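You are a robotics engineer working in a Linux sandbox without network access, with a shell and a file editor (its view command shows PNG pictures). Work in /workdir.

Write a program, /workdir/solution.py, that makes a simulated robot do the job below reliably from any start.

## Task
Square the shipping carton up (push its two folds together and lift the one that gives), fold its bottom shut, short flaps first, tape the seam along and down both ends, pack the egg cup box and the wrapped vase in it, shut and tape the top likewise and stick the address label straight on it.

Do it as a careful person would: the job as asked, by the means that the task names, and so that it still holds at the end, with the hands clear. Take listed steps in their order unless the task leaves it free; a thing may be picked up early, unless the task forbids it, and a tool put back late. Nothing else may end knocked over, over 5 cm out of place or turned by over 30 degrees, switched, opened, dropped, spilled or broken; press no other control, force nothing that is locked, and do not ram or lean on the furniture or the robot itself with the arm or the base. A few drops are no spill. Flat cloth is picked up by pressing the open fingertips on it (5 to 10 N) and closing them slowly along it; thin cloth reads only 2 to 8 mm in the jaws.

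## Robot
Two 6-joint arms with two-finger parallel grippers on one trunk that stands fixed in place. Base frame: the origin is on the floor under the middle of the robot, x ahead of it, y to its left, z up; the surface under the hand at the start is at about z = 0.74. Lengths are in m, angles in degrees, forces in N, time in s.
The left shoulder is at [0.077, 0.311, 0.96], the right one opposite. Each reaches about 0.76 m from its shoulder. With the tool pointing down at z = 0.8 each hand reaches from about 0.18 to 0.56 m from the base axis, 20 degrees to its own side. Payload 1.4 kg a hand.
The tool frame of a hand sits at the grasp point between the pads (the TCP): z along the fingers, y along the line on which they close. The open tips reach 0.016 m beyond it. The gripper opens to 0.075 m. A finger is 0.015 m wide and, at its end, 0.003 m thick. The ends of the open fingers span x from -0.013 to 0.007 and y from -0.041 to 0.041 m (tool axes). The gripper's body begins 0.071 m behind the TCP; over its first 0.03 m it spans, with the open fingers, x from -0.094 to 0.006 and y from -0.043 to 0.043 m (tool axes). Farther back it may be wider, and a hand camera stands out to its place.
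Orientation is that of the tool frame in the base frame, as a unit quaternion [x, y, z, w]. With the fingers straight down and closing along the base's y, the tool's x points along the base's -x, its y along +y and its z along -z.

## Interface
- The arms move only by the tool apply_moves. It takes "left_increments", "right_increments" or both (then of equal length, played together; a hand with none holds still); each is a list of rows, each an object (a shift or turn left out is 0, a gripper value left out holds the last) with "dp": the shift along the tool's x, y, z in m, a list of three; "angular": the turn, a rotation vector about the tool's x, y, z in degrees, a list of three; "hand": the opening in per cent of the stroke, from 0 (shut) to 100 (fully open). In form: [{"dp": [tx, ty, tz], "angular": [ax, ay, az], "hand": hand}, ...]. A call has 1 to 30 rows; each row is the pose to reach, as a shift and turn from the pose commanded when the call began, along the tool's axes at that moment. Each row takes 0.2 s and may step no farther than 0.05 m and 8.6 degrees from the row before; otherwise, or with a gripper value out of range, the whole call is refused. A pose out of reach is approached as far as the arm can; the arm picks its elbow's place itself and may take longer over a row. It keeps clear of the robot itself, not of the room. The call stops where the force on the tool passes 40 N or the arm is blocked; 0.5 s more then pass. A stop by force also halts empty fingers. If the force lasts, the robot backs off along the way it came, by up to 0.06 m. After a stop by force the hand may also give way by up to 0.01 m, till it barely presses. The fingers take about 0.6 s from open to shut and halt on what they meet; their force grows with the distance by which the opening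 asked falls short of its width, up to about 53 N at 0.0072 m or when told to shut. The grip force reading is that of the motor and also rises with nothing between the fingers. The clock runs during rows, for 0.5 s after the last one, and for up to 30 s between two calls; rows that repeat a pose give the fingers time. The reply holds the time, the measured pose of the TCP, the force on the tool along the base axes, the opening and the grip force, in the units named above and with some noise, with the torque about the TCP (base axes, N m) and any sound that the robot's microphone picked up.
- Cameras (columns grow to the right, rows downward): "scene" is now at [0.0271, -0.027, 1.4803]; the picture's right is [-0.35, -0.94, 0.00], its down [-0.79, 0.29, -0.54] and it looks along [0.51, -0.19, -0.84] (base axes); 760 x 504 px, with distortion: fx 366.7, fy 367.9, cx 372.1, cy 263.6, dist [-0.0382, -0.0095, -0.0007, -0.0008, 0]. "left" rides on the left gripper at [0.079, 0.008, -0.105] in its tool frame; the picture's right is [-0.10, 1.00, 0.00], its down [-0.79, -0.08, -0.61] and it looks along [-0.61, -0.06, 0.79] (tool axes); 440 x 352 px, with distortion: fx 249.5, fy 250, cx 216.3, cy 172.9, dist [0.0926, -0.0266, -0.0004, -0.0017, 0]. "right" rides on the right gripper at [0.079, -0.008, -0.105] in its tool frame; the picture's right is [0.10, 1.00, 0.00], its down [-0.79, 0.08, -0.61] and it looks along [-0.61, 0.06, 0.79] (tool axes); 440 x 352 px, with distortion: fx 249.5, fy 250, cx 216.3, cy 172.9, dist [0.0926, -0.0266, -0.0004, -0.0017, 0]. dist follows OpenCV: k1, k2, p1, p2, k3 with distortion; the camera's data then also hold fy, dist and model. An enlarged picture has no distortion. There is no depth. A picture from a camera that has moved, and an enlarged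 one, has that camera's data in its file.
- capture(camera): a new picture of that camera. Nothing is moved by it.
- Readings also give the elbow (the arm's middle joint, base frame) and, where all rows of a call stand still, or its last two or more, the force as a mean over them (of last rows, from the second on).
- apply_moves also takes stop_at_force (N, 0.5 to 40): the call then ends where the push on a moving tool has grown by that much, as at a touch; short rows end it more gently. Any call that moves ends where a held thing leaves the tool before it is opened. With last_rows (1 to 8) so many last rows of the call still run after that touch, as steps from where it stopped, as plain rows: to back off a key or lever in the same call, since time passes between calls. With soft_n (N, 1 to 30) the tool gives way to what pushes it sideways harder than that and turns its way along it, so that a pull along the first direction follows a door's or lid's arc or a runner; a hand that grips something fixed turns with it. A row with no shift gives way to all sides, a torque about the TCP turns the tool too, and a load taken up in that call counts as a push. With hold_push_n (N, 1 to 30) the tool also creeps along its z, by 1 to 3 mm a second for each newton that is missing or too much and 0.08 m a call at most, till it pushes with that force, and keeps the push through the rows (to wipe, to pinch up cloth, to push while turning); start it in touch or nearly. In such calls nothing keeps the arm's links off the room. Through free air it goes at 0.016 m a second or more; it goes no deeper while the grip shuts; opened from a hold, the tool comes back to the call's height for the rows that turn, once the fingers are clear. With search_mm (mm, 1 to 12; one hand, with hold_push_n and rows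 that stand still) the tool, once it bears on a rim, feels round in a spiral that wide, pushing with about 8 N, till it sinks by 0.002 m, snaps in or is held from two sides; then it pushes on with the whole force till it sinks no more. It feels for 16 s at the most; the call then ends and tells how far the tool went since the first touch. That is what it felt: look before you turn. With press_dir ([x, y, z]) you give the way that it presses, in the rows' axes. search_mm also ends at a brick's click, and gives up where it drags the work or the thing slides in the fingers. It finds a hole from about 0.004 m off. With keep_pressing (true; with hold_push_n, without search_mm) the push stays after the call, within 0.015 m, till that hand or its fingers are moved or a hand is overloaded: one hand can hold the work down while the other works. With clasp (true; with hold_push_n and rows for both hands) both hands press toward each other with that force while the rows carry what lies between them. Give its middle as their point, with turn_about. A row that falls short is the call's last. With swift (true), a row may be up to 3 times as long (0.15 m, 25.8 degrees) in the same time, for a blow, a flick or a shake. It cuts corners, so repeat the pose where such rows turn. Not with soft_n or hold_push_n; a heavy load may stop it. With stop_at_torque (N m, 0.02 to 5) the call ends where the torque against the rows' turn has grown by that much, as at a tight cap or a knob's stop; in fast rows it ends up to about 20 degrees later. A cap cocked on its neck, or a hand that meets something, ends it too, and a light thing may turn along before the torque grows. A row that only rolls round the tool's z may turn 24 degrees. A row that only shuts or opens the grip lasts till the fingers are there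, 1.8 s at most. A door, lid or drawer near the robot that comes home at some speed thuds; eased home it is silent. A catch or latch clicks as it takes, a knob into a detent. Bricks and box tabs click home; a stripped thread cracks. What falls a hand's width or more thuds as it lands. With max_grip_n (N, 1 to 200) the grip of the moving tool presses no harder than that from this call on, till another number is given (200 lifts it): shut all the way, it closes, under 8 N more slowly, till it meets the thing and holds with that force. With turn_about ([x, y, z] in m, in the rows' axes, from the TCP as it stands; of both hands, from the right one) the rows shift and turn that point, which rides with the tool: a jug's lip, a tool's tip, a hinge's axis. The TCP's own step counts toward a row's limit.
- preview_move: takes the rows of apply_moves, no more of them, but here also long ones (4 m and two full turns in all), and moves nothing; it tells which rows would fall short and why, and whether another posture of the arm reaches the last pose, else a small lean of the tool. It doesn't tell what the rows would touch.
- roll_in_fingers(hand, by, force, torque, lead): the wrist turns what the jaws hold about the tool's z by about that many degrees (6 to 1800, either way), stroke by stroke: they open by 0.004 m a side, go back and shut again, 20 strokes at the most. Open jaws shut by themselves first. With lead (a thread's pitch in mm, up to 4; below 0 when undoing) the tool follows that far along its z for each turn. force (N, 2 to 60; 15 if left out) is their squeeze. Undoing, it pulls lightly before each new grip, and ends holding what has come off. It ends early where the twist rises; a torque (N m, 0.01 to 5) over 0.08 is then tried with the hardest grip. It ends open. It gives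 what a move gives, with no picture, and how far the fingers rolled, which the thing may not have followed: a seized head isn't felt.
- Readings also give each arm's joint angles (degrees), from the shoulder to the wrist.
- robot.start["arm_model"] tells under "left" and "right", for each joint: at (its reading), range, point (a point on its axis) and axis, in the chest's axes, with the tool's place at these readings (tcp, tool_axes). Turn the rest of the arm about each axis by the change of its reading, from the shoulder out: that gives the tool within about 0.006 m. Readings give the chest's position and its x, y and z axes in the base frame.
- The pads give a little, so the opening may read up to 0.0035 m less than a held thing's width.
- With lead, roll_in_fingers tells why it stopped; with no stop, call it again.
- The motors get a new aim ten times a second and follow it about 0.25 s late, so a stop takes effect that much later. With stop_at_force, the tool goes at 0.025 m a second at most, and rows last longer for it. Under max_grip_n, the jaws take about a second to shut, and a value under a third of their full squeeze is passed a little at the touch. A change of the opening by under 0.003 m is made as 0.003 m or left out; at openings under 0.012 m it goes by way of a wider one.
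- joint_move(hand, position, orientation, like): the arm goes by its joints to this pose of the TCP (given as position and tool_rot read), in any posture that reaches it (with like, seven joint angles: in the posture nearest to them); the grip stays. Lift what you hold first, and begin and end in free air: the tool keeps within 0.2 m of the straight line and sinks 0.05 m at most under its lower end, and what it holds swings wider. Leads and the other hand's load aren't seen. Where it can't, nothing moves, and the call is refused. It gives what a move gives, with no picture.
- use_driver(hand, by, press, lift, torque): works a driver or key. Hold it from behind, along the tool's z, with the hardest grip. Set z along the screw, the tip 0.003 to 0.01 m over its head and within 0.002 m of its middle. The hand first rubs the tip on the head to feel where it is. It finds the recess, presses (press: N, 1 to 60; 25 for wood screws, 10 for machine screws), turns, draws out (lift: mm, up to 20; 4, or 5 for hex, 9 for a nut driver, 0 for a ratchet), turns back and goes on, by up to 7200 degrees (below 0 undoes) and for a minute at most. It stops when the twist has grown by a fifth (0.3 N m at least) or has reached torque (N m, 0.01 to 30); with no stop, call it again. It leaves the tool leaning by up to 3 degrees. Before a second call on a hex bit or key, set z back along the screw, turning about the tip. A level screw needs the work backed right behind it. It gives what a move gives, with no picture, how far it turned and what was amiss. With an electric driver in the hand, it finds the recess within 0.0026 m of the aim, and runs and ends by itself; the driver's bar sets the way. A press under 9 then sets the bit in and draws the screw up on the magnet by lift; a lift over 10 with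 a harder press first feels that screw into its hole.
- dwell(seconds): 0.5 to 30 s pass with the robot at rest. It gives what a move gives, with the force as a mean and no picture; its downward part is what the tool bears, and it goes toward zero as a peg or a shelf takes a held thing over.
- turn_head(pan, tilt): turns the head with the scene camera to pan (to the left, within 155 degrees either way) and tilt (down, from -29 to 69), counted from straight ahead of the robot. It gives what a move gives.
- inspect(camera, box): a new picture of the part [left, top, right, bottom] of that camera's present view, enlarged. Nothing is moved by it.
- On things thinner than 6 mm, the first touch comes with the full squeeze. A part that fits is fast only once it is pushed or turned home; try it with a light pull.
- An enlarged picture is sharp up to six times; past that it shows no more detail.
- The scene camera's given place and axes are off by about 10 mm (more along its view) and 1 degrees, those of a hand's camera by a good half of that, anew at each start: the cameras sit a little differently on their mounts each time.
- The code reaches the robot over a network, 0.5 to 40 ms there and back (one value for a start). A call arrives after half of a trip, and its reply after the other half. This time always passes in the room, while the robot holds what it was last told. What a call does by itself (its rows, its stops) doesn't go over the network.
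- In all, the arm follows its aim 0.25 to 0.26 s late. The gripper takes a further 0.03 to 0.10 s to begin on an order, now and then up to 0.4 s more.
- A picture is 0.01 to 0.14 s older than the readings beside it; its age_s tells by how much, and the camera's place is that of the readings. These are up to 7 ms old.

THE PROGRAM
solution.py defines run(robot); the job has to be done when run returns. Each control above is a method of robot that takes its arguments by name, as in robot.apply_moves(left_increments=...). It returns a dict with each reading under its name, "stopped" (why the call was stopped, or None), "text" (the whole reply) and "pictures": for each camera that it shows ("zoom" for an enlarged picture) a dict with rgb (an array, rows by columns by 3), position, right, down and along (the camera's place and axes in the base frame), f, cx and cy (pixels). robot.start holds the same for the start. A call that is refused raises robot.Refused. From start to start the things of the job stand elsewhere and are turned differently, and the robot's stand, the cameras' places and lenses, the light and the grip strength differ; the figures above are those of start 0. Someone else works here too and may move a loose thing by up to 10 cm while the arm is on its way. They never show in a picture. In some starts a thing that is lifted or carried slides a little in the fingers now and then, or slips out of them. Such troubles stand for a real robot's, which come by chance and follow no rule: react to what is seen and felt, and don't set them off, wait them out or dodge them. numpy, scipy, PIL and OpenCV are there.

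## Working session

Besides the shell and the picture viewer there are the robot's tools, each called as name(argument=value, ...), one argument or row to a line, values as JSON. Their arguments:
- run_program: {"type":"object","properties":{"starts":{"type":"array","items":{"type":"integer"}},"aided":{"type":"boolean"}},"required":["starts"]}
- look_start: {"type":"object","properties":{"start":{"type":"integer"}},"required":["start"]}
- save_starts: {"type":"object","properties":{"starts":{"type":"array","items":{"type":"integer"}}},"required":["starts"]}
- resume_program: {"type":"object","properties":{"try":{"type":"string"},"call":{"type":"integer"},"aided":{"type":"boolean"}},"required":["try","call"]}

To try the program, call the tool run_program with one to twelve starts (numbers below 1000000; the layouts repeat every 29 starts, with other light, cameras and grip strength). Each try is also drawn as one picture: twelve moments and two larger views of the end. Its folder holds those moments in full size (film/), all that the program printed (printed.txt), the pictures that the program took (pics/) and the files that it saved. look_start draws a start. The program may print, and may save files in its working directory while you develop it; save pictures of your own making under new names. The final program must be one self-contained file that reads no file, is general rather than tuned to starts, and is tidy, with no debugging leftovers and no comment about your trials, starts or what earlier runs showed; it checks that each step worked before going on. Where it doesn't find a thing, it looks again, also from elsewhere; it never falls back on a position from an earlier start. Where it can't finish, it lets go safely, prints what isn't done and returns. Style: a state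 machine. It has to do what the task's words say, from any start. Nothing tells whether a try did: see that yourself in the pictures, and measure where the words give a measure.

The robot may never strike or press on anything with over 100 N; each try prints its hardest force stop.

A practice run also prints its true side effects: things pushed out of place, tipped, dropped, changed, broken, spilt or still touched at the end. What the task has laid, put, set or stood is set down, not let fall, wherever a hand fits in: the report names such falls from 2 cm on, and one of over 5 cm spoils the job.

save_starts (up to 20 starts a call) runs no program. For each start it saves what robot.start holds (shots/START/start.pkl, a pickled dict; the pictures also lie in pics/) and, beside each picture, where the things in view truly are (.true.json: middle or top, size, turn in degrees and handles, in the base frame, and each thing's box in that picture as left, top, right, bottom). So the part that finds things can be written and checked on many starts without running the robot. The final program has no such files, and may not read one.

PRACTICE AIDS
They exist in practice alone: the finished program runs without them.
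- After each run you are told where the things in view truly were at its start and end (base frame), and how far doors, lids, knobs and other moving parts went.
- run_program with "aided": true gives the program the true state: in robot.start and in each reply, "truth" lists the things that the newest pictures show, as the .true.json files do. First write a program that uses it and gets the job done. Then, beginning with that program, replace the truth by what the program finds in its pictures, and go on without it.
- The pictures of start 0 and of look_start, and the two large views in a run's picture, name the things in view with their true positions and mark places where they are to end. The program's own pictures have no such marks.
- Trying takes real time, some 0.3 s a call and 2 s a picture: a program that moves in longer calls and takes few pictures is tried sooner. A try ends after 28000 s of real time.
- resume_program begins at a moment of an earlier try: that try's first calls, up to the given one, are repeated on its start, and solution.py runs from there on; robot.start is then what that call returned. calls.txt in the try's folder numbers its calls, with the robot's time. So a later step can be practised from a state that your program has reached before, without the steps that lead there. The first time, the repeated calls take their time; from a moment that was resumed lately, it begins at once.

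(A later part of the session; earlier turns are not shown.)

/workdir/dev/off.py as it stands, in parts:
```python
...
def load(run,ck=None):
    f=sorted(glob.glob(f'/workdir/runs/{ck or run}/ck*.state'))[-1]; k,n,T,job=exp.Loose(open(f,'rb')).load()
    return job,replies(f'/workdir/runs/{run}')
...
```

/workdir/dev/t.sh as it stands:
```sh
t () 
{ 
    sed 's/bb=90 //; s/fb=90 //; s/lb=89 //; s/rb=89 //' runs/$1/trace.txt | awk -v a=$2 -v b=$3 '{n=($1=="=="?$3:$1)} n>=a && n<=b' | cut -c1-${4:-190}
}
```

run_program(
  starts=[19,8,22,23],
  aided=true,
)

```text
start 19: the program ran to its end; ended at 1121 s after 828 calls; force stops 0; side effects: none; picture: runs/119_start19/film.png
truly, at the start (base frame, m): egg cup box middle [0.414, 0.185, 0.763], turned 115.0 degrees; shipping carton inside top [0.434, -0.008, 0.813], turned -148.0 degrees; wrapped vase middle [0.616, 0.216, 0.762], turned 57.0 degrees; address label middle [0.371, -0.36, 0.815], turned -108.0 degrees; shipping carton back top flap middle [0.387, -0.197, 0.751], turned to 0.0 degrees (shut 90.0, open 0.0); shipping carton back wall middle [0.34, -0.121, 0.751], turned to 178.0 degrees (shut 90.0, open 0.0); shipping carton back bottom flap middle [0.293, -0.046, 0.751], turned to 0.0 degrees (shut 90.0, open 0.0); label feeder middle [0.396, -0.368, 0.777], turned -108.0 degrees; shipping carton front top flap middle [0.506, -0.123, 0.742], turned to 0.0 degrees (shut 90.0, open 0.0); shipping carton left top flap middle [0.529, -0.104, 0.748], turned to 0.0 degrees (shut 90.0, open 0.0); shipping carton left wall middle [0.485, -0.032, 0.748], turned to 2.0 degrees (shut 90.0, open 0.0); shipping carton front bottom flap middle [0.412, 0.028, 0.742], turned to 0.0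 degrees (shut 90.0, open 0.0); shipping carton left bottom flap middle [0.44, 0.04, 0.748], turned to 0.0 degrees (shut 90.0, open 0.0); red tape gun middle [0.654, -0.436, 0.769], turned 73.0 degrees
truly, at the end (base frame, m): shipping carton middle [0.472, -0.046, 0.795], turned -162.0 degrees; egg cup box middle [0.445, 0.05, 0.77], turned -162.0 degrees; shipping carton inside top [0.45, 0.023, 0.748], turned -162.0 degrees; wrapped vase middle [0.464, -0.017, 0.769], turned 17.0 degrees; address label middle [0.464, 0.005, 0.85], turned -73.0 degrees; label feeder middle [0.396, -0.368, 0.777], turned -108.0 degrees; shipping carton back wall middle [0.428, 0.091, 0.795], turned to 90.3 degrees (shut 90.0, open 0.0); shipping carton back top flap middle [0.439, 0.057, 0.848], turned to 90.1 degrees (shut 90.0, open 0.0); shipping carton right top flap middle [0.387, 0.003, 0.844], turned to 89.9 degrees (shut 90.0, open 0.0); shipping carton front top flap middle [0.461, -0.012, 0.848], turned to 90.2 degrees (shut 90.0, open 0.0); shipping carton left top flap middle [0.513, 0.043, 0.844], turned to 89.9 degrees (shut 90.0, open 0.0); shipping carton right wall middle [0.353, -0.008, 0.795], turned to 89.7 degrees (shut 90.0, open 0.0); red tape gun middle [0.663, -0.425, 0.769], turned 68.0 degrees; shipping carton back bottom flap middle [0.439, 0.057, 0.742], turned to 90.0 degrees (shut 90.0, open 0.0); shipping carton left wall middle [0.547, 0.054, 0.795], turned to 89.7 degrees (shut 90.0, open 0.0); shipping carton right bottom flap middle [0.387, 0.003, 0.745], turned to 89.7 degrees (shut 90.0, open 0.0)
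truly, parts that move: shipping carton back top flap turns from 90 (shut) to 0 (open) degrees: 0 at the start, -1 to 90.4 on the way, 90.1 at the end; shipping carton back wall turns from 90 (shut) to 0 (open) degrees: 178 at the start, 45 to 178 on the way, 90.3 at the end; shipping carton back bottom flap turns from 90 (shut) to 0 (open) degrees: 0 at the start, -16.6 to 90.4 on the way, 90 at the end; shipping carton front top flap turns from 90 (shut) to 0 (open) degrees: 0 at the start, -0.7 to 90.3 on the way, 90.2 at the end; shipping carton left top flap turns from 90 (shut) to 0 (open) degrees: 0 at the start, -1.6 to 134.9 on the way, 89.9 at the end; shipping carton left wall turns from 90 (shut) to 0 (open) degrees: 2 at the start, 2 to 135.1 on the way, 89.7 at the end; shipping carton front bottom flap turns from 90 (shut) to 0 (open) degrees: 0 at the start, -0.2 to 90.4 on the way, 90 at the end; shipping carton left bottom flap turns from 90 (shut) to 0 (open) degrees: 0 at the start, 0 to 149.8 on the way, 89.7 at the end
  ~ 377 heard: snap
  ~ 443 heard: snap
  ~ 666 heard: rip, snap, rip
  ~ 707 heard: snap, rip
  ~ 709 heard: snap, rip, snap, rip
  ~ 716 heard: snap
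 SURVEY@0 CLEAR@39 CLEAR@61 DRAW_IN@86 OPEN_UP@128 SQUARE@142 DRAW_IN@145 OPEN_UP@149 SQUARE@171 SQUARE@197 STAND_UP@200 FOLD_SHORT@218 FOLD_LONG@253 TAKE_GUN@289 SET_GUN@310 TAPE_UP@327 TAPE_ALONG@336 TAPE_OVER@353 TAPE_DOWN@361 CHECK_TAPE@380 SET_GUN@388 TAPE_UP@404 TAPE_ALONG@413 TAPE_OVER@427 TAPE_DOWN@434 CHECK_TAPE@446 LAY_GUN@454 TURN_OVER@467 TURN_OVER@497 FETCH2@501 PACK2@518 FETCH2@531 PACK2@546 FETCH2@559 FOLD_SHORT2@565 FOLD_LONG2@599 TAKE_GUN2@634 SET_GUN2@654 TAPE_UP2@668 TAPE_ALONG2@678 TAPE_OVER2@695 TAPE_DOWN2@703 CHECK_TAPE2@712 LAY_GUN2@720 TAKE_LABEL2@735 STICK_LABEL2@786 RUB_LABEL2@805 TIDY2@820 -> DONE 825 2177s bb=90 bt=90 fb=90 ft=90 lb=89 lt=89 lw=89 rb=89 rt=89 front [0.472, -0.046, 0.795] -162/90
label [-8. 21. 55.] -1 []

start 8: the program ran to its end; ended at 1035 s after 761 calls; force stops 0; side effects: none; picture: runs/119_start8/film.png
truly, at the start (base frame, m): shipping carton middle [0.502, 0.053, 0.742], turned -82.0 degrees; egg cup box middle [0.553, 0.253, 0.763], turned 0.0 degrees; shipping carton inside top [0.455, 0.047, 0.813], turned -82.0 degrees; wrapped vase middle [0.701, 0.062, 0.762], turned 71.0 degrees; address label middle [0.514, -0.329, 0.815], turned -97.0 degrees; shipping carton left bottom flap middle [0.414, 0.072, 0.748], turned to 0.0 degrees (shut 90.0, open 0.0); shipping carton front bottom flap middle [0.414, 0.042, 0.742], turned to 0.0 degrees (shut 90.0, open 0.0); shipping carton left wall middle [0.498, 0.083, 0.748], turned to 2.0 degrees (shut 90.0, open 0.0); shipping carton back bottom flap middle [0.432, -0.097, 0.751], turned to 0.0 degrees (shut 90.0, open 0.0); shipping carton right bottom flap middle [0.44, -0.126, 0.744], turned to -0.0 degrees (shut 90.0, open 0.0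); shipping carton left top flap middle [0.582, 0.094, 0.748], turned to 0.0 degrees (shut 90.0, open 0.0); shipping carton front top flap middle [0.59, 0.065, 0.742], turned to 0.0 degrees (shut 90.0, open 0.0); shipping carton back wall middle [0.52, -0.086, 0.751], turned to 178.0 degrees (shut 90.0, open 0.0); shipping carton back top flap middle [0.608, -0.074, 0.751], turned to 0.0 degrees (shut 90.0, open 0.0); label feeder middle [0.54, -0.333, 0.777], turned -97.0 degrees
truly, at the end (base frame, m): shipping carton middle [0.481, -0.048, 0.795], turned -160.0 degrees; egg cup box middle [0.45, 0.046, 0.77], turned 21.0 degrees; shipping carton inside top [0.456, 0.02, 0.748], turned -160.0 degrees; wrapped vase middle [0.473, -0.019, 0.769], turned 18.0 degrees; address label middle [0.462, 0.004, 0.85], turned -70.0 degrees; label feeder middle [0.537, -0.333, 0.777], turned -99.0 degrees; shipping carton back wall middle [0.431, 0.087, 0.795], turned to 90.4 degrees (shut 90.0, open 0.0); shipping carton back top flap middle [0.444, 0.054, 0.848], turned to 90.1 degrees (shut 90.0, open 0.0); shipping carton right top flap middle [0.394, -0.002, 0.844], turned to 90.0 degrees (shut 90.0, open 0.0); shipping carton left top flap middle [0.518, 0.042, 0.844], turned to 90.0 degrees (shut 90.0, open 0.0); shipping carton right wall middle [0.36, -0.014, 0.795], turned to 89.6 degrees (shut 90.0, open 0.0); shipping carton front top flap middle [0.469, -0.014, 0.848], turned to 90.3 degrees (shut 90.0, open 0.0); shipping carton back bottom flap middle [0.444, 0.054, 0.742], turned to 90.0 degrees (shut 90.0, open 0.0); shipping carton left wall middle [0.552, 0.055, 0.795], turned to 89.6 degrees (shut 90.0, open 0.0); shipping carton right bottom flap middle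 [0.394, -0.002, 0.745], turned to 89.7 degrees (shut 90.0, open 0.0); shipping carton left bottom flap middle [0.518, 0.042, 0.745], turned to 89.7 degrees (shut 90.0, open 0.0)
truly, parts that move: shipping carton left bottom flap turns from 90 (shut) to 0 (open) degrees: 0 at the start, 0 to 150.2 on the way, 89.7 at the end; shipping carton front bottom flap turns from 90 (shut) to 0 (open) degrees: 0 at the start, -1.5 to 90.4 on the way, 90 at the end; shipping carton left wall turns from 90 (shut) to 0 (open) degrees: 2 at the start, 2 to 135.1 on the way, 89.6 at the end; shipping carton back bottom flap turns from 90 (shut) to 0 (open) degrees: 0 at the start, -15.4 to 90.4 on the way, 90 at the end; shipping carton right bottom flap turns from 90 (shut) to 0 (open) degrees: -0 at the start, -0 to 150.5 on the way, 89.7 at the end; shipping carton left top flap turns from 90 (shut) to 0 (open) degrees: 0 at the start, -2 to 135 on the way, 90 at the end; shipping carton front top flap turns from 90 (shut) to 0 (open) degrees: 0 at the start, -1.4 to 90.3 on the way, 90.3 at the end; shipping carton back wall turns from 90 (shut) to 0 (open) degrees: 178 at the start, 45 to 178 on the way, 90.4 at the end
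  ! 206 right hand out of reach, approached as far as the arm can: row 1 (row 1: the arm can't take that pose from this posture; short by 0.0 m and 3.0 degrees)
Trouble while trying to stand the carton up: the right arm is in the robot's own way.
Trouble while trying to take the tape gun: the move was stopped: stopped in row 1 (right hand): the arm was blocked (hand on something outside); the commanded pose is now the measured one.
  ~ 374 heard: snap
  ~ 382 heard: rip, snap
  ! 486 the left forearm leant on something, up to 4 N
  ! 487 the left forearm leant on something, up to 4 N
  ~ 605 heard: rip, snap, rip
  ~ 646 heard: snap, rip
  ~ 649 heard: snap
 SURVEY@0 CLEAR@39 CLEAR@62 CLEAR@79 DRAW_IN@105 OPEN_UP@121 SQUARE@135 DRAW_IN@138 OPEN_UP@142 SQUARE@163 SQUARE@191 STAND_UP@194 STAND_UP@214 FOLD_SHORT@218 FOLD_LONG@242 TAKE_GUN@276 TAKE_GUN@297 SET_GUN@318 TAPE_UP@330 TAPE_ALONG@340 TAPE_OVER@357 TAPE_DOWN@365 CHECK_TAPE@377 LAY_GUN@385 TURN_OVER@400 TURN_OVER@428 FETCH2@432 PACK2@448 FETCH2@462 PACK2@477 FETCH2@490 FOLD_SHORT2@498 FOLD_LONG2@533 TAKE_GUN2@573 SET_GUN2@593 TAPE_UP2@607 TAPE_ALONG2@617 TAPE_OVER2@634 TAPE_DOWN2@642 CHECK_TAPE2@652 LAY_GUN2@660 TAKE_LABEL2@675 STICK_LABEL2@715 RUB_LABEL2@737 TIDY2@753 -> DONE 758 1966s bb=90 bt=90 fb=90 ft=90 lb=89 lt=90 lw=89 rb=89 rt=90 front [0.481, -0.048, 0.795] -160/90
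label [-0. 18. 55.] 0 []

start 22: the program ran to its end; ended at 550 s after 393 calls; force stops 0; side effects: none; picture: runs/119_start22/film.png
truly, at the start (base frame, m): shipping carton middle [0.437, -0.061, 0.742], turned 23.0 degrees; egg cup box middle [0.514, 0.186, 0.763], turned -20.0 degrees; shipping carton inside top [0.456, -0.105, 0.813], turned 23.0 degrees; wrapped vase middle [0.637, 0.316, 0.762], turned -45.0 degrees; address label middle [0.481, -0.292, 0.815], turned -92.0 degrees; shipping carton left wall middle [0.41, -0.073, 0.748], turned to 2.0 degrees (shut 90.0, open 0.0); shipping carton left bottom flap middle [0.443, -0.151, 0.748], turned to 0.0 degrees (shut 90.0, open 0.0); shipping carton left top flap middle [0.377, 0.006, 0.748], turned to 0.0 degrees (shut 90.0, open 0.0); shipping carton front bottom flap middle [0.472, -0.143, 0.742], turned to 0.0 degrees (shut 90.0, open 0.0); shipping carton front top flap middle [0.403, 0.021, 0.742], turned to 0.0 degrees (shut 90.0, open 0.0); label feeder middle [0.507, -0.293, 0.777], turned -92.0 degrees; shipping carton back top flap middle [0.532, 0.075, 0.751], turned to 0.0 degrees (shut 90.0, open 0.0); shipping carton back wall middle [0.567, -0.007, 0.751], turned to 178.0 degrees (shut 90.0, open 0.0); shipping carton back bottom flap middle [0.601, -0.089, 0.751], turned to 0.0 degrees (shut 90.0, open 0.0)
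truly, at the end (base frame, m): shipping carton middle [0.409, -0.065, 0.864], turned -24.0 degrees; egg cup box middle [0.315, 0.578, 0.763], turned 40.0 degrees; address label middle [0.481, -0.292, 0.815], turned -92.0 degrees; label feeder middle [0.507, -0.293, 0.777], turned -92.0 degrees; shipping carton front bottom flap middle [0.42, -0.039, 0.939], turned to 52.9 degrees (shut 90.0, open 0.0); shipping carton left wall middle [0.348, 0.041, 0.864], turned to 87.2 degrees (shut 90.0, open 0.0); shipping carton left bottom flap middle [0.38, 0.025, 0.913], turned to 90.9 degrees (shut 90.0, open 0.0); shipping carton back bottom flap middle [0.461, 0.038, 0.939], turned to 53.0 degrees (shut 90.0, open 0.0); shipping carton back wall middle [0.473, 0.064, 0.864], turned to 92.8 degrees (shut 90.0, open 0.0); shipping carton front top flap middle [0.409, -0.065, 0.775], turned to 0.2 degrees (shut 90.0, open 0.0); shipping carton right bottom flap middle [0.502, -0.026, 0.914], turned to 89.4 degrees (shut 90.0, open 0.0); shipping carton left top flap middle [0.348, 0.041, 0.779], turned to 0.2 degrees (shut 90.0, open 0.0); shipping carton back top flap middle [0.472, 0.063, 0.775], turned to 1.6 degrees (shut 90.0, open 0.0); shipping carton right wall middle [0.534, -0.042, 0.864], turned to 87.2 degrees (shut 90.0, open 0.0); shipping carton right top flap middle [0.534, -0.042, 0.779], turned to -0.0 degrees (shut 90.0, open 0.0)
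truly, parts that move: shipping carton left wall turns from 90 (shut) to 0 (open) degrees: 2 at the start, 2 to 135.1 on the way, 87.2 at the end; shipping carton left bottom flap turns from 90 (shut) to 0 (open) degrees: 0 at the start, 0 to 150.6 on the way, 90.9 at the end; shipping carton left top flap turns from 90 (shut) to 0 (open) degrees: 0 at the start, 0 to 0.4 on the way, 0.2 at the end; shipping carton front bottom flap turns from 90 (shut) to 0 (open) degrees: 0 at the start, -1.3 to 90.3 on the way, 52.9 at the end; shipping carton front top flap turns from 90 (shut) to 0 (open) degrees: 0 at the start, 0 to 2 on the way, 0.2 at the end; shipping carton back top flap turns from 90 (shut) to 0 (open) degrees: 0 at the start, 0 to 2.2 on the way, 1.6 at the end; shipping carton back wall turns from 90 (shut) to 0 (open) degrees: 178 at the start, 45 to 178 on the way, 92.8 at the end; shipping carton back bottom flap turns from 90 (shut) to 0 (open) degrees: 0 at the start, -14.1 to 90.3 on the way, 53 at the end
Trouble while trying to take the tape gun: the move was stopped: stopped in row 7 (right hand): the arm was blocked (hand on something outside); the commanded pose is now the measured one.
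Trouble while trying to take the tape gun: the move was stopped: stopped in row 7 (right hand): the arm was blocked (hand on something outside); the commanded pose is now the measured one.
Trouble while trying to take the tape gun: the move was stopped: stopped in row 7 (right hand): the arm was blocked (hand on something outside); the commanded pose is now the measured one.
Trouble while trying to take the tape gun: the move was stopped: stopped in row 7 (right hand): the arm was blocked (hand on something outside); the commanded pose is now the measured one.
Trouble while trying to take the tape gun: the move was stopped: stopped in row 7 (right hand): the arm was blocked (hand on something outside); the commanded pose is now the measured one.
Trouble while trying to take the tape gun: the move was stopped: stopped in row 5 (right hand): the arm was blocked (hand on something outside); the commanded pose is now the measured one.
 SURVEY@0 CLEAR@39 CLEAR@61 DRAW_IN@83 OPEN_UP@136 SQUARE@149 DRAW_IN@152 OPEN_UP@156 SQUARE@176 SQUARE@202 STAND_UP@205 FOLD_SHORT@219 FOLD_LONG@243 TAKE_GUN@274 TAKE_GUN@295 TAKE_GUN@314 TAKE_GUN@334 TAKE_GUN@354 TAKE_GUN@373 -> TAKE_GUN 391 948s bb=53 fb=52 lb=90 lw=87 rb=89 front [0.409, -0.065, 0.864] -24/90

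start 23: the program ran to its end; ended at 649 s after 482 calls; force stops 0; side effects: parcel gun is still touched; picture: runs/119_start23/film.png
truly, at the start (base frame, m): egg cup box middle [0.703, 0.181, 0.763], turned -89.0 degrees; shipping carton inside top [0.401, 0.167, 0.813], turned -94.0 degrees; wrapped vase middle [0.356, 0.326, 0.762], turned 170.0 degrees; address label middle [0.498, -0.212, 0.815], turned -84.0 degrees; shipping carton back bottom flap middle [0.35, 0.03, 0.751], turned to 0.0 degrees (shut 90.0, open 0.0); shipping carton back wall middle [0.439, 0.024, 0.751], turned to 178.0 degrees (shut 90.0, open 0.0); shipping carton left bottom flap middle [0.365, 0.199, 0.748], turned to 0.0 degrees (shut 90.0, open 0.0); shipping carton front bottom flap middle [0.359, 0.17, 0.742], turned to 0.0 degrees (shut 90.0, open 0.0); shipping carton left wall middle [0.45, 0.194, 0.748], turned to 2.0 degrees (shut 90.0, open 0.0); shipping carton back top flap middle [0.527, 0.018, 0.751], turned to 0.0 degrees (shut 90.0, open 0.0); shipping carton left top flap middle [0.534, 0.188, 0.748], turned to 0.0 degrees (shut 90.0, open 0.0); shipping carton front top flap middle [0.536, 0.158, 0.742], turned to 0.0 degrees (shut 90.0, open 0.0); label feeder middle [0.523, -0.209, 0.777], turned -84.0 degrees
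truly, at the end (base frame, m): shipping carton middle [0.434, -0.094, 0.864], turned -23.0 degrees; egg cup box middle [0.429, 0.492, 0.763], turned 40.0 degrees; shipping carton inside top [0.462, -0.028, 0.911], turned -23.0 degrees; wrapped vase middle [0.317, 0.579, 0.762], turned -140.0 degrees; address label middle [0.498, -0.212, 0.815], turned -84.0 degrees; red tape gun middle [0.52, -0.256, 0.984], turned 42.0 degrees; shipping carton front bottom flap middle [0.448, -0.061, 0.917], turned to 90.2 degrees (shut 90.0, open 0.0); shipping carton right bottom flap middle [0.527, -0.054, 0.913], turned to 90.3 degrees (shut 90.0, open 0.0); shipping carton right wall middle [0.559, -0.069, 0.864], turned to 87.3 degrees (shut 90.0, open 0.0); label feeder middle [0.523, -0.209, 0.777], turned -84.0 degrees; shipping carton back bottom flap middle [0.482, 0.003, 0.917], turned to 90.3 degrees (shut 90.0, open 0.0); shipping carton left bottom flap middle [0.404, -0.005, 0.913], turned to 89.9 degrees (shut 90.0, open 0.0); shipping carton front top flap middle [0.435, -0.094, 0.775], turned to 1.0 degrees (shut 90.0, open 0.0); shipping carton back wall middle [0.496, 0.035, 0.864], turned to 92.7 degrees (shut 90.0, open 0.0); shipping carton left wall middle [0.372, 0.011, 0.864], turned to 87.3 degrees (shut 90.0, open 0.0); shipping carton back top flap middle [0.497, 0.036, 0.775], turned to -1.1 degrees (shut 90.0, open 0.0)
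truly, parts that move: shipping carton back bottom flap turns from 90 (shut) to 0 (open) degrees: 0 at the start, -15.4 to 90.4 on the way, 90.3 at the end; shipping carton back wall turns from 90 (shut) to 0 (open) degrees: 178 at the start, 45 to 178 on the way, 92.7 at the end; shipping carton left bottom flap turns from 90 (shut) to 0 (open) degrees: 0 at the start, 0 to 147.3 on the way, 89.9 at the end; shipping carton front bottom flap turns from 90 (shut) to 0 (open) degrees: 0 at the start, -1.9 to 90.4 on the way, 90.2 at the end; shipping carton left wall turns from 90 (shut) to 0 (open) degrees: 2 at the start, 2 to 135.1 on the way, 87.3 at the end; shipping carton back top flap turns from 90 (shut) to 0 (open) degrees: 0 at the start, -1.2 to 1.8 on the way, -1.1 at the end; shipping carton left top flap turns from 90 (shut) to 0 (open) degrees: 0 at the start, 0 to 0 on the way, 0 at the end; shipping carton front top flap turns from 90 (shut) to 0 (open) degrees: 0 at the start, -0.6 to 6.1 on the way, 1 at the end
  ! 387 right hand out of reach, approached as far as the arm can: row 3 (row 3: the arm would meet the other arm; short by 0.006 m and 1.0 degrees)
Trouble while trying to tape down the near end: the right arm is in the robot's own way.
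  ~ 408 heard: snap
  ! 409 right hand out of reach, approached as far as the arm can: row 3 (row 3: the arm would meet the other arm; short by 0.006 m and 1.0 degrees)
Trouble while trying to tape down the near end: the right arm is in the robot's own way.
  ~ 440 heard: rip, snap
Trouble while trying to set the tape gun on the carton: the right hand cannot reach [ 0.65 -0.08  1.17].
Trouble while trying to set the tape gun on the carton: the right hand cannot reach [ 0.65 -0.08  1.17].
Trouble while trying to set the tape gun on the carton: the right hand cannot reach [ 0.65 -0.08  1.17].
 SURVEY@0 CLEAR@39 CLEAR@62 CLEAR@80 DRAW_IN@105 OPEN_UP@121 SQUARE@133 DRAW_IN@136 OPEN_UP@140 SQUARE@161 SQUARE@190 STAND_UP@193 FOLD_SHORT@209 FOLD_LONG@247 TAKE_GUN@284 TAKE_GUN@302 SET_GUN@322 TAPE_UP@334 TAPE_ALONG@346 TAPE_OVER@362 TAPE_DOWN@371 TAPE_DOWN@392 TAPE_DOWN@414 CHECK_TAPE@435 SET_GUN@443 SET_GUN@456 SET_GUN@468 -> SET_GUN 480 1279s bb=90 fb=90 lb=89 lw=87 rb=90 front [0.434, -0.094, 0.864] -23/90
```

```bash
cd /workdir; . dev/t.sh; t 119_start22 274 300 170; grep -E "find_gun" runs/119_start22/trace.txt; echo; t 119_start8 276 298 170
```

```text
== TAKE_GUN 274
275 look_at_gun:2279 | r [0.209,-0.558,0.995] d[-1,2,-5] r1 F[0,2,-1] w0.0
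277 measure_gun ([0.771, -0.317], -85) err [-9.0, 4.0] 0.1
277 find_gun ([0.771, -0.317], -85) err [-9.0, 4.0] 0.1
278 look_at_gun:2284 | r [0.331,-0.36,1.002] d[1,0,2] r1 F[0,0,0] w0.0
279 drag_gun:1753 | r [0.747,-0.34,0.864] d[-6,1,-10] r2 F[-3,1,0] w0.0
280 measure_gun ([0.784, -0.313], -88) err [2.0, 7.0] -3.2
281 drag_gun:1755 | r [0.78,-0.343,0.809] d[-3,-1,-5] r1 F[-5,2,1] w0.0
282 drag_gun:1756 | r [0.773,-0.343,0.83] d[3,-1,7] r1 F[-4,1,1] w0.0
283 drag_gun:1756 | r [0.772,-0.342,0.828] d[2,0,5] r1 F[1,0,0] w0.0
284 drag_gun:1756 | r [0.77,-0.34,0.824] d[0,1,1] r0 F[0,0,1] w0.0
285 drag_gun:1757 | r [0.794,-0.342,0.797] d[0,0,-1] r0 F[0,1,1] w0.0
286 recover:2141 | l [0.329,0.36,1.001] d[0,0,0] r0 F[0,0,0] w0.0 | r [0.781,-0.342,0.807] d[0,0,0] r0 F[1,0,0] w0.0
287 recover:2146 | l [0.319,0.362,1.039] d[1,1,2] r1 F[0,0,-1] w0.0
288 recover:2146 | r [0.761,-0.342,0.823] d[-4,0,-15] r2 F[4,-1,0] w0.0
289 recover:2146 | r [0.749,-0.341,0.91] d[1,1,-10] r1 F[3,-1,0] w0.0
290 recover:2146 | r [0.743,-0.339,0.993] d[2,2,-12] r1 F[0,0,-1] w0.0
291 recover:2146 | l [0.33,0.36,0.999] d[0,0,-1] r0 F[0,1,1] w0.0 | r [0.329,-0.359,1.003] d[-1,1,3] r0 F[1,0,2] w0.0
== TAKE_GUN 295
296 look_at_gun:2279 | r [0.208,-0.558,0.995] d[-2,2,-5] r1 F[-1,2,-1] w0.0
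298 measure_gun ([0.771, -0.316], -85) err [-8.0, 4.0] -0.0
298 find_gun ([0.771, -0.316], -85) err [-8.0, 4.0] -0.0
299 look_at_gun:2284 | r [0.33,-0.36,1.002] d[0,0,2] r1 F[1,0,1] w0.0
300 drag_gun:1753 | r [0.748,-0.339,0.867] d[-5,1,-7] r2 F[-4,1,0] w0.0
35 find_gun ([0.771, -0.317], -85) err [-9.0, 4.0] 0.1
277 find_gun ([0.771, -0.317], -85) err [-9.0, 4.0] 0.1
298 find_gun ([0.771, -0.316], -85) err [-8.0, 4.0] -0.0
317 find_gun ([0.769, -0.315], -86) err [-8.0, 4.0] -0.5
337 find_gun ([0.767, -0.314], -86) err [-8.0, 5.0] -0.6
357 find_gun ([0.763, -0.313], -86) err [-9.0, 4.0] 0.2
376 find_gun ([0.759, -0.311], -86) err [-8.0, 4.0] -0.2

== TAKE_GUN 276
277 look_at_gun:2279 | r [0.209,-0.559,0.994] d[-1,1,-6] r1 F[-1,1,0] w0.0
279 measure_gun ([0.74, -0.283], -113) err [-7.0, -1.0] -0.9
279 find_gun ([0.74, -0.283], -113) err [-7.0, -1.0] -0.9
280 look_at_gun:2284 | r [0.331,-0.36,1.001] d[1,0,1] r0 F[2,0,1] w0.0
281 drag_gun:1753 | r [0.714,-0.286,0.867] d[-6,1,-7] r2 F[-4,0,-1] w0.0
282 measure_gun ([0.747, -0.279], -113) err [0.0, 3.0] -1.4
283 drag_gun:1755 | r [0.75,-0.288,0.815] d[0,-1,1] r0 F[-4,0,0] w0.0
284 drag_gun:1757 | r [0.759,-0.29,0.796] d[-1,-4,2] r1 F[-4,-1,9] w0.0
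285 drag_gun:1758 | r [0.718,-0.283,0.792] d[-2,5,-2] r1 F[3,0,9] w0.0
286 drag_gun:1758 | r [0.679,-0.286,0.791] d[-1,2,-3] r0 F[4,1,7] w0.0
287 drag_gun:1758 | r [0.682,-0.284,0.796] d[0,0,0] r0 F[-1,-1,0] w0.0
288 recover:2141 | l [0.328,0.362,1.002] d[0,0,0] r0 F[0,1,-1] w0.0 | r [0.671,-0.284,0.808] d[0,0,0] r0 F[-1,0,0] w0.0
289 recover:2146 | l [0.318,0.365,1.039] d[2,0,0] r1 F[0,0,-1] w0.0
290 recover:2146 | r [0.655,-0.284,0.833] d[-1,1,-8] r1 F[3,-1,0] w0.0
291 recover:2146 | r [0.642,-0.284,0.916] d[-1,1,-9] r1 F[0,0,-1] w0.0
292 recover:2146 | r [0.638,-0.284,1.003] d[3,1,-8] r1 F[-1,1,0] w0.0
293 recover:2146 | l [0.329,0.361,0.997] d[-1,1,-3] r1 F[0,-1,-1] w0.0 | r [0.33,-0.358,1.003] d[0,2,3] r1 F[1,0,1] w0.0
== TAKE_GUN 297
298 look_at_gun:2279 | r [0.207,-0.56,0.994] d[-3,0,-6] r1 F[-1,1,-2] w0.0
```

View /workdir/runs/119_start22/film.png

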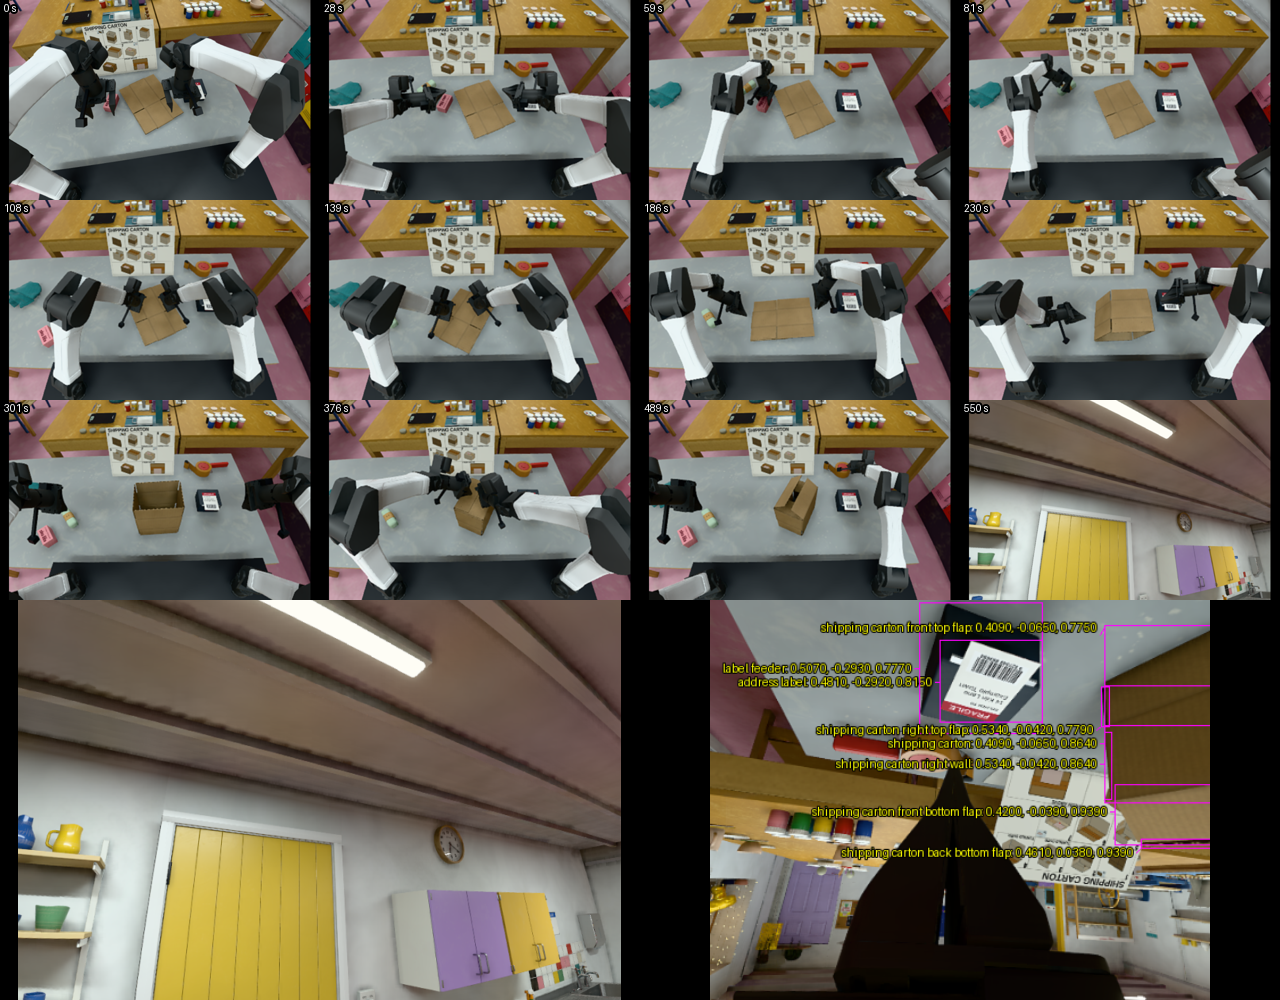

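```bash
cd /workdir; . dev/t.sh; t 119_start23 322 452 150 | grep -v -E "recover|settle" | sed 's/ w21.[0-9]//; s/ w0.0//'
```

```text
== SET_GUN 322
323 find_box ([0.444, -0.007], -24) skew -3 flaps [91.0, 91.0, 54.0, 53.0] err [-3.0, -0.0] 0.1 bb=53 fb=53 lb=90 lw=87 rb=90 front [0.414, -0.071, 0.
324 hold:1885 | l [0.397,0.012,0.994] d[-1,-2,-3] r1 F[-1,1,-1] w45.3
325 hold:1886 | l [0.396,0.016,0.963] d[-2,2,1] r1 F[0,-1,2] w45.3
326 hold:1889 | l [0.4,0.014,0.922] d[2,1,0] r1 F[-1,0,18] w44.7
327 approach:1902 | r [0.584,-0.069,0.959] d[-1,2,-1] r0 F[-4,-1,-6]
328 gun_in_hand False [  0.105  -0.014 -20.436]true out 0.097 deep -0.011 swing -21
329 find_the_end:1907 | r [0.569,-0.067,0.87] d[-7,0,-2] r1 F[-5,0,-6]
330 find_the_end:1908 | r [0.615,-0.072,1.077] d[0,-2,0] r1 F[-5,-2,-7]
331 find_the_end:1909 | r [0.542,-0.054,0.864] d[-7,0,-8] r2 F[7,-2,-2]
332 roll:1871 | r [0.54,-0.054,0.867] d[-3,-2,-5] r1 F[8,-2,-3] ~rip
== TAPE_UP 334
335 roll:1871 | r [0.541,-0.052,0.876] d[-1,0,-8] r0 F[4,-3,-6]
336 roll:1871 | r [0.542,-0.05,0.901] d[0,1,5] r1 F[1,-2,-6] ~rip
337 roll:1871 | r [0.54,-0.05,0.916] d[-1,1,8] r1 F[0,-3,-4]
338 roll:1871 | r [0.538,-0.047,0.922] d[-3,4,9] r1 F[-1,-3,-5] ~rip
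339 roll:1871 | r [0.538,-0.047,0.922] d[-3,4,4] r1 F[0,-2,-4]
340 roll:1871 | r [0.539,-0.047,0.922] d[-3,4,-1] r1 F[2,-2,-3]
341 roll:1871 | r [0.52,-0.046,0.929] d[-22,5,1] r3 F[-3,-2,-1]
342 up_the_end:1922 | r [0.501,-0.034,0.93] d[-10,4,-2] r2 F[4,1,-2] ~rip
343 up_the_end:1923 | r [0.551,-0.04,1.136] d[0,0,-2] r0 F[1,1,-2]
344 up_the_end:1924 | r [0.514,-0.041,0.928] d[2,-3,-5] r1 F[2,1,3] ~rip
== TAPE_ALONG 346
347 roll:1871 | r [0.512,-0.039,0.928] d[13,-7,0] r2 F[3,0,5]
348 roll:1871 | r [0.487,-0.025,0.928] d[9,-3,0] r2 F[3,0,4] ~rip
349 roll:1871 | r [0.458,-0.013,0.928] d[1,0,1] r0 F[3,0,5] ~rip
350 unhold:1897 | l [0.395,0.013,0.983] d[5,-4,8] r1 F[0,0,0] w45.3
351 along_the_seam:1934 | l [0.55,0.172,0.979] d[6,5,0] r2 F[-2,0,-1]
352 roll:1871 | r [0.427,-0.002,0.928] d[-7,1,0] r1 F[2,1,4] ~rip, rip
353 roll:1871 | r [0.411,0.006,0.926] d[0,-1,-2] r0 F[1,1,5] ~rip
354 roll:1871 | r [0.385,0.016,0.925] d[-4,-2,-3] r1 F[1,0,4] ~rip, rip
355 roll:1871 | r [0.367,0.024,0.924] d[-1,-3,-4] r1 F[1,0,4] ~rip
356 hold:1885 | l [0.484,-0.008,0.998] d[-4,-2,1] r1 F[-3,2,0]
357 hold:1886 | l [0.487,-0.001,0.959] d[-2,4,-3] r2 F[0,0,1]
358 hold:1887 | l [0.487,0.005,0.973] d[3,1,-1] r1 F[1,-1,0]
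359 hold:1887 | l [0.485,0.003,0.973] d[1,-1,-1] r1 F[1,-1,0]
360 hold:1889 | l [0.48,-0.002,0.922] d[-8,3,0] r2 F[-2,4,17]
== TAPE_OVER 362
363 over_the_edge:1942 | r [0.367,0.023,0.923] d[-2,-4,0] r1 F[-1,0,2]
364 roll:1871 | r [0.366,0.025,0.923] d[3,-4,0] r1 F[0,-1,2]
365 roll:1871 | r [0.36,0.028,0.923] d[2,-3,0] r1 F[1,-2,2] ~rip
366 roll:1871 | r [0.352,0.034,0.923] d[0,0,0] r0 F[0,-3,1]
367 roll:1871 | r [0.344,0.04,0.922] d[-2,4,-1] r1 F[-2,-2,0]
368 roll:1871 | r [0.321,0.039,0.885] d[-20,0,-38] r6 F[0,-2,-5]
369 over_the_edge:1948 | r [0.33,0.024,0.892] d[8,-23,-4] r4 F[0,0,-2]
== TAPE_DOWN 371
372 roll:1871 | r [0.342,0.029,0.899] d[4,-12,4] r2 F[-3,3,-4]
373 roll:1871 | r [0.343,0.032,0.887] d[6,-9,6] r2 F[-4,0,-4]
374 roll:1871 | r [0.343,0.031,0.87] d[5,-10,3] r2 F[-3,-1,-4]
375 roll:1871 | r [0.343,0.031,0.87] d[5,-10,3] r2 F[-4,-2,-4]
376 roll:1871 | r [0.342,0.03,0.88] d[5,-11,-1] r2 F[-2,1,-6]
377 roll:1871 | r [0.343,0.033,0.896] d[6,-8,1] r1 F[-2,1,-5]
378 roll:1871 | r [0.343,0.032,0.906] d[6,-9,3] r2 F[-1,1,-5]
379 roll:1871 | r [0.343,0.032,0.904] d[6,-9,9] r2 F[-2,0,-4]
380 roll:1871 | r [0.342,0.03,0.885] d[5,-11,4] r3 F[-4,1,-3]
381 roll:1871 | r [0.343,0.031,0.871] d[5,-9,4] r2 F[-4,0,-3]
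382 roll:1871 | r [0.343,0.032,0.862] d[6,-9,3] r2 F[-4,0,-3]
383 roll:1871 | r [0.343,0.031,0.855] d[5,-10,3] r2 F[-3,-1,-4]
384 roll:1871 | r [0.342,0.031,0.846] d[5,-10,1] r2 F[-4,-1,-4]
385 roll:1871 | r [0.35,0.033,0.848] d[4,-4,1] r1 F[-4,2,-6]
386 roll:1871 | r [0.349,0.034,0.849] d[4,-3,3] r1 F[-3,1,-6]
388 roll:1871 | r [0.341,0.031,0.84] d[-5,-7,-7] r3 F[0,0,-2]
390 hold_again:1893 | l [0.488,-0.008,0.923] d[1,1,1] r0 F[1,-1,10]
== TAPE_DOWN 392
393 roll:1871 | r [0.348,0.027,0.896] d[7,-13,1] r3 F[-3,2,-3]
394 roll:1871 | r [0.348,0.028,0.888] d[8,-11,7] r3 F[-3,0,-4]
395 roll:1871 | r [0.348,0.026,0.873] d[7,-13,6] r3 F[-4,0,-4]
396 roll:1871 | r [0.348,0.028,0.872] d[8,-11,5] r2 F[-4,-2,-4] ~rip
397 roll:1871 | r [0.348,0.028,0.882] d[8,-12,1] r2 F[-2,1,-6]
398 roll:1871 | r [0.349,0.029,0.901] d[8,-10,6] r2 F[-2,2,-5]
399 roll:1871 | r [0.348,0.028,0.905] d[8,-11,2] r2 F[-2,2,-5]
400 roll:1871 | r [0.347,0.027,0.902] d[7,-13,7] r3 F[-3,-1,-3]
401 roll:1871 | r [0.348,0.027,0.89] d[7,-13,9] r3 F[-4,0,-4] ~rip
402 roll:1871 | r [0.348,0.027,0.872] d[7,-12,5] r2 F[-4,1,-3]
403 roll:1871 | r [0.348,0.027,0.865] d[7,-13,6] r3 F[-3,0,-3] ~rip
404 roll:1871 | r [0.348,0.027,0.856] d[7,-13,4] r2 F[-4,-1,-4]
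405 roll:1871 | r [0.348,0.028,0.851] d[7,-12,6] r3 F[-5,-2,-3]
406 roll:1871 | r [0.353,0.029,0.848] d[2,-6,-3] r1 F[-6,3,-6]
407 roll:1871 | r [0.353,0.03,0.85] d[2,-5,-1] r1 F[-5,3,-5]
408 roll:1871 | r [0.358,0.031,0.856] d[7,-4,5] r2 F[-5,2,-5] ~snap
410 down_the_end:1973 | r [0.339,0.026,0.839] d[24,-25,-22] r4 F[0,1,-3]
412 hold_again:1893 | l [0.495,-0.01,0.924] d[1,-1,1] r0 F[-1,0,6]
== TAPE_DOWN 414
415 roll:1871 | r [0.353,0.018,0.895] d[10,-21,0] r4 F[-2,0,-3]
416 roll:1871 | r [0.353,0.021,0.888] d[11,-18,7] r4 F[-1,-1,-3]
417 roll:1871 | r [0.353,0.019,0.874] d[10,-19,7] r4 F[-2,-1,-4]
418 roll:1871 | r [0.353,0.02,0.873] d[11,-19,6] r4 F[-3,0,-4]
419 roll:1871 | r [0.353,0.019,0.883] d[11,-20,2] r4 F[-2,2,-7]
420 roll:1871 | r [0.354,0.022,0.899] d[12,-17,4] r3 F[0,1,-5]
421 roll:1871 | r [0.353,0.019,0.907] d[11,-19,4] r4 F[0,1,-7]
422 roll:1871 | r [0.353,0.02,0.906] d[11,-18,10] r4 F[-2,-1,-4]
423 roll:1871 | r [0.353,0.02,0.889] d[11,-18,8] r4 F[-2,-1,-4]
424 roll:1871 | r [0.352,0.017,0.876] d[10,-21,9] r4 F[-3,0,-4]
425 roll:1871 | r [0.353,0.019,0.868] d[10,-20,9] r4 F[-3,0,-3]
426 roll:1871 | r [0.353,0.019,0.858] d[11,-19,6] r4 F[-2,-1,-5]
427 roll:1871 | r [0.353,0.019,0.85] d[10,-20,5] r4 F[-4,-2,-3]
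428 roll:1871 | r [0.361,0.025,0.85] d[2,-6,0] r1 F[-5,2,-6]
429 roll:1871 | r [0.362,0.027,0.851] d[4,-4,1] r1 F[-4,3,-6]
430 roll:1871 | r [0.365,0.029,0.856] d[6,-2,6] r1 F[-6,2,-6]
431 roll:1871 | r [0.371,0.031,0.862] d[13,0,12] r3 F[-6,2,-4]
432 roll:1871 | r [0.373,0.042,0.866] d[14,10,16] r3 F[-6,2,-2]
433 down_the_end:1973 | r [0.321,0.054,0.864] d[-1,6,4] r1 F[1,2,-3]
== CHECK_TAPE 435
436 unhold:1897 | l [0.494,0.001,0.97] d[5,1,-4] r1 F[-1,-1,-1]
437 lift_off:1978 | l [0.491,0.152,1.009] d[2,2,-5] r1 F[0,0,-2]
438 lift_off:1979 | l [0.329,0.361,1.003] d[-1,1,3] r1 F[0,0,0]
439 lift_off:1980 | r [0.319,0.051,0.974] d[-1,3,-6] r0 F[0,0,-5]
440 lift_off:1981 | r [0.501,-0.255,1.038] d[1,-5,-12] r3 F[1,0,-2] ~rip, snap
441 find_box ([0.466, -0.019], -23) skew -3 flaps [83.0, 89.0, 82.0, 82.0] err [-3.0, -0.0] 0.1 lb=90 lw=87 rb=90 front [0.438, -0.084, 0.864] -23/90
== SET_GUN 443
444 find_box ([0.467, -0.019], -23) skew -3 flaps [81.0, 89.0, 82.0, 82.0] err [-3.0, -0.0] 0.1 lb=90 lw=87 rb=90 front [0.438, -0.084, 0.864] -23/90
445 hold:1885 | l [0.419,-0.0,0.993] d[-1,-1,-4] r1 F[-1,2,0] w44.7
446 hold:1886 | l [0.417,0.003,0.96] d[-4,3,-2] r1 F[0,1,1] w44.7
447 hold:1887 | l [0.414,0.003,0.976] d[2,-1,1] r0 F[2,-1,0] w44.7
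448 hold:1889 | l [0.416,0.005,0.922] d[-5,4,0] r1 F[-3,2,20] w44.7
448 approach:1902 | r [0.515,-0.184,0.844] d[-7,0,-9] r2 F[0,0,-3]
```

```bash
cd /workdir; . dev/t.sh; grep -H gun_in_hand runs/119*/trace.txt | cut -c10-130; t 119_start23 284 321 150 | grep -v -E "recover|settle"; python3 - <<'E'
import sys,pickle
for run in ('119_start23','119_start19','119_start8','119_start22','117_start4','116_start0'):
    f=open(f'/workdir/runs/{run}/log.state','rb'); m=0
    try:
        while True:
            _,n,r=pickle.load(f)
            if 0.015<r.get('right_width',0)<0.03: m=max(m,r['right_grasp_force'])
    except EOFError: print(run,m)
E
```

```text
start19/trace.txt:320 gun_in_hand False [ 0.102 -0.012  2.186]true out 0.095 deep -0.009 swing 3
start19/trace.txt:398 gun_in_hand False [ 0.103 -0.014  1.383]true out 0.095 deep -0.011 swing 3
start19/trace.txt:455 gun_in_hand False [ 0.09  -0.013  1.497]true out 0.093 deep -0.009 swing 3
start19/trace.txt:661 gun_in_hand False [ 0.097 -0.013  3.236]true out 0.095 deep -0.009 swing 4
start19/trace.txt:721 gun_in_hand False [ 0.091 -0.014  2.324]true out 0.095 deep -0.009 swing 4
start23/trace.txt:328 gun_in_hand False [  0.105  -0.014 -20.436]true out 0.097 deep -0.011 swing -21
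start8/trace.txt:325 gun_in_hand False [ 0.102 -0.012 -4.328]true out 0.096 deep -0.008 swing -4
start8/trace.txt:386 gun_in_hand False None
start8/trace.txt:600 gun_in_hand False [ 0.097 -0.012  5.039]true out 0.095 deep -0.008 swing 5
start8/trace.txt:661 gun_in_hand False [ 0.078 -0.015  6.22 ]true out 0.096 deep -0.009 swing 5
== TAKE_GUN 284
285 look_at_gun:2279 | r [0.209,-0.558,0.996] d[-1,2,-4] r1 F[0,1,-1] w0.0
287 measure_gun ([0.689, -0.258], -82) err [-7.0, 5.0] -0.2
287 find_gun ([0.689, -0.258], -82) err [-7.0, 5.0] -0.2
288 look_at_gun:2284 | r [0.33,-0.36,1.003] d[0,0,3] r1 F[1,-1,1] w0.0
289 drag_gun:1753 | r [0.67,-0.287,0.871] d[-3,0,-3] r1 F[-3,1,0] w0.0
290 measure_gun ([0.7, -0.256], -83) err [4.0, 6.0] -1.0
291 drag_gun:1755 | r [0.698,-0.287,0.811] d[-5,-2,-3] r1 F[-4,1,0] w0.0
292 drag_gun:1756 | r [0.697,-0.287,0.833] d[3,-1,6] r1 F[-5,0,0] w0.0
293 drag_gun:1756 | r [0.696,-0.286,0.827] d[1,0,0] r0 F[-5,1,1] w0.0
294 drag_gun:1757 | r [0.711,-0.286,0.793] d[-3,-1,-1] r1 F[-5,-2,10] w0.0
295 drag_gun:1758 | r [0.691,-0.284,0.793] d[3,3,-1] r1 F[5,-1,8] w0.0
296 drag_gun:1758 | r [0.665,-0.285,0.793] d[1,3,-1] r1 F[6,0,7] w0.0
297 drag_gun:1758 | r [0.662,-0.286,0.793] d[-2,2,-1] r0 F[5,2,7] w0.0
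298 drag_gun:1759 | r [0.664,-0.286,0.794] d[0,2,0] r1 F[2,0,6] w0.0
299 drag_gun:1761 | r [0.624,-0.289,0.871] d[1,2,-3] r1 F[2,0,0] w0.0
300 drag_gun:1762 | r [0.33,-0.36,1.004] d[0,0,4] r1 F[1,0,1] w0.0
== TAKE_GUN 302
303 look_at_gun:2279 | r [0.207,-0.56,0.996] d[-3,0,-4] r1 F[-2,1,-1] w0.0
305 measure_gun ([0.643, -0.254], -82) err [-7.0, 4.0] -0.3
305 find_gun ([0.643, -0.254], -82) err [-7.0, 4.0] -0.3
306 look_at_gun:2284 | r [0.33,-0.361,1.001] d[0,-1,1] r0 F[1,-1,1] w0.0
307 lift_gun:1781 | r [0.621,-0.355,0.827] d[-4,-3,-4] r2 F[-3,0,-1] w74.4
308 measure_gun ([0.651, -0.248], -83) err [-0.0, 10.0] -1.5
309 lift_gun:1783 | r [0.651,-0.349,0.763] d[-4,0,-1] r1 F[-4,0,1] w74.4
310 lift_gun:1784 | r [0.678,-0.347,0.801] d[1,-2,4] r1 F[-2,1,0] w74.4
311 lift_gun:1784 | r [0.679,-0.345,0.801] d[2,1,3] r1 F[-3,1,1] w74.4
312 lift_gun:1784 | r [0.678,-0.345,0.796] d[1,1,-2] r0 F[-4,1,1] w74.4
313 lift_gun:1785 | r [0.659,-0.348,0.744] d[-1,0,-1] r0 F[-2,0,1] w74.4
314 lift_gun:1785 | r [0.671,-0.347,0.745] d[1,0,2] r1 F[-4,0,0] w74.4
315 lift_gun:1785 | r [0.681,-0.345,0.742] d[1,0,1] r0 F[-5,2,1] w74.4
316 lift_gun:1786 | r [0.685,-0.344,0.742] d[5,1,1] r1 F[3,-1,4] w41.7
317 lift_gun:1788 | r [0.692,-0.343,0.766] d[4,1,0] r1 F[2,0,3] w36.3
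318 lift_gun:1794 | r [0.676,-0.347,0.827] d[13,0,-10] r2 F[7,-1,-6] w21.9
319 lift_gun:1800 | r [0.629,-0.356,0.912] d[11,-3,-4] r2 F[5,-1,-3] w21.9
320 lift_gun:1801 | r [0.499,-0.25,1.042] d[-1,0,-8] r2 F[2,0,-4] w21.9
119_start23 52.8
119_start19 59.6
119_start8 52.8
119_start22 6.7
117_start4 59.8
116_start0 53.9
```

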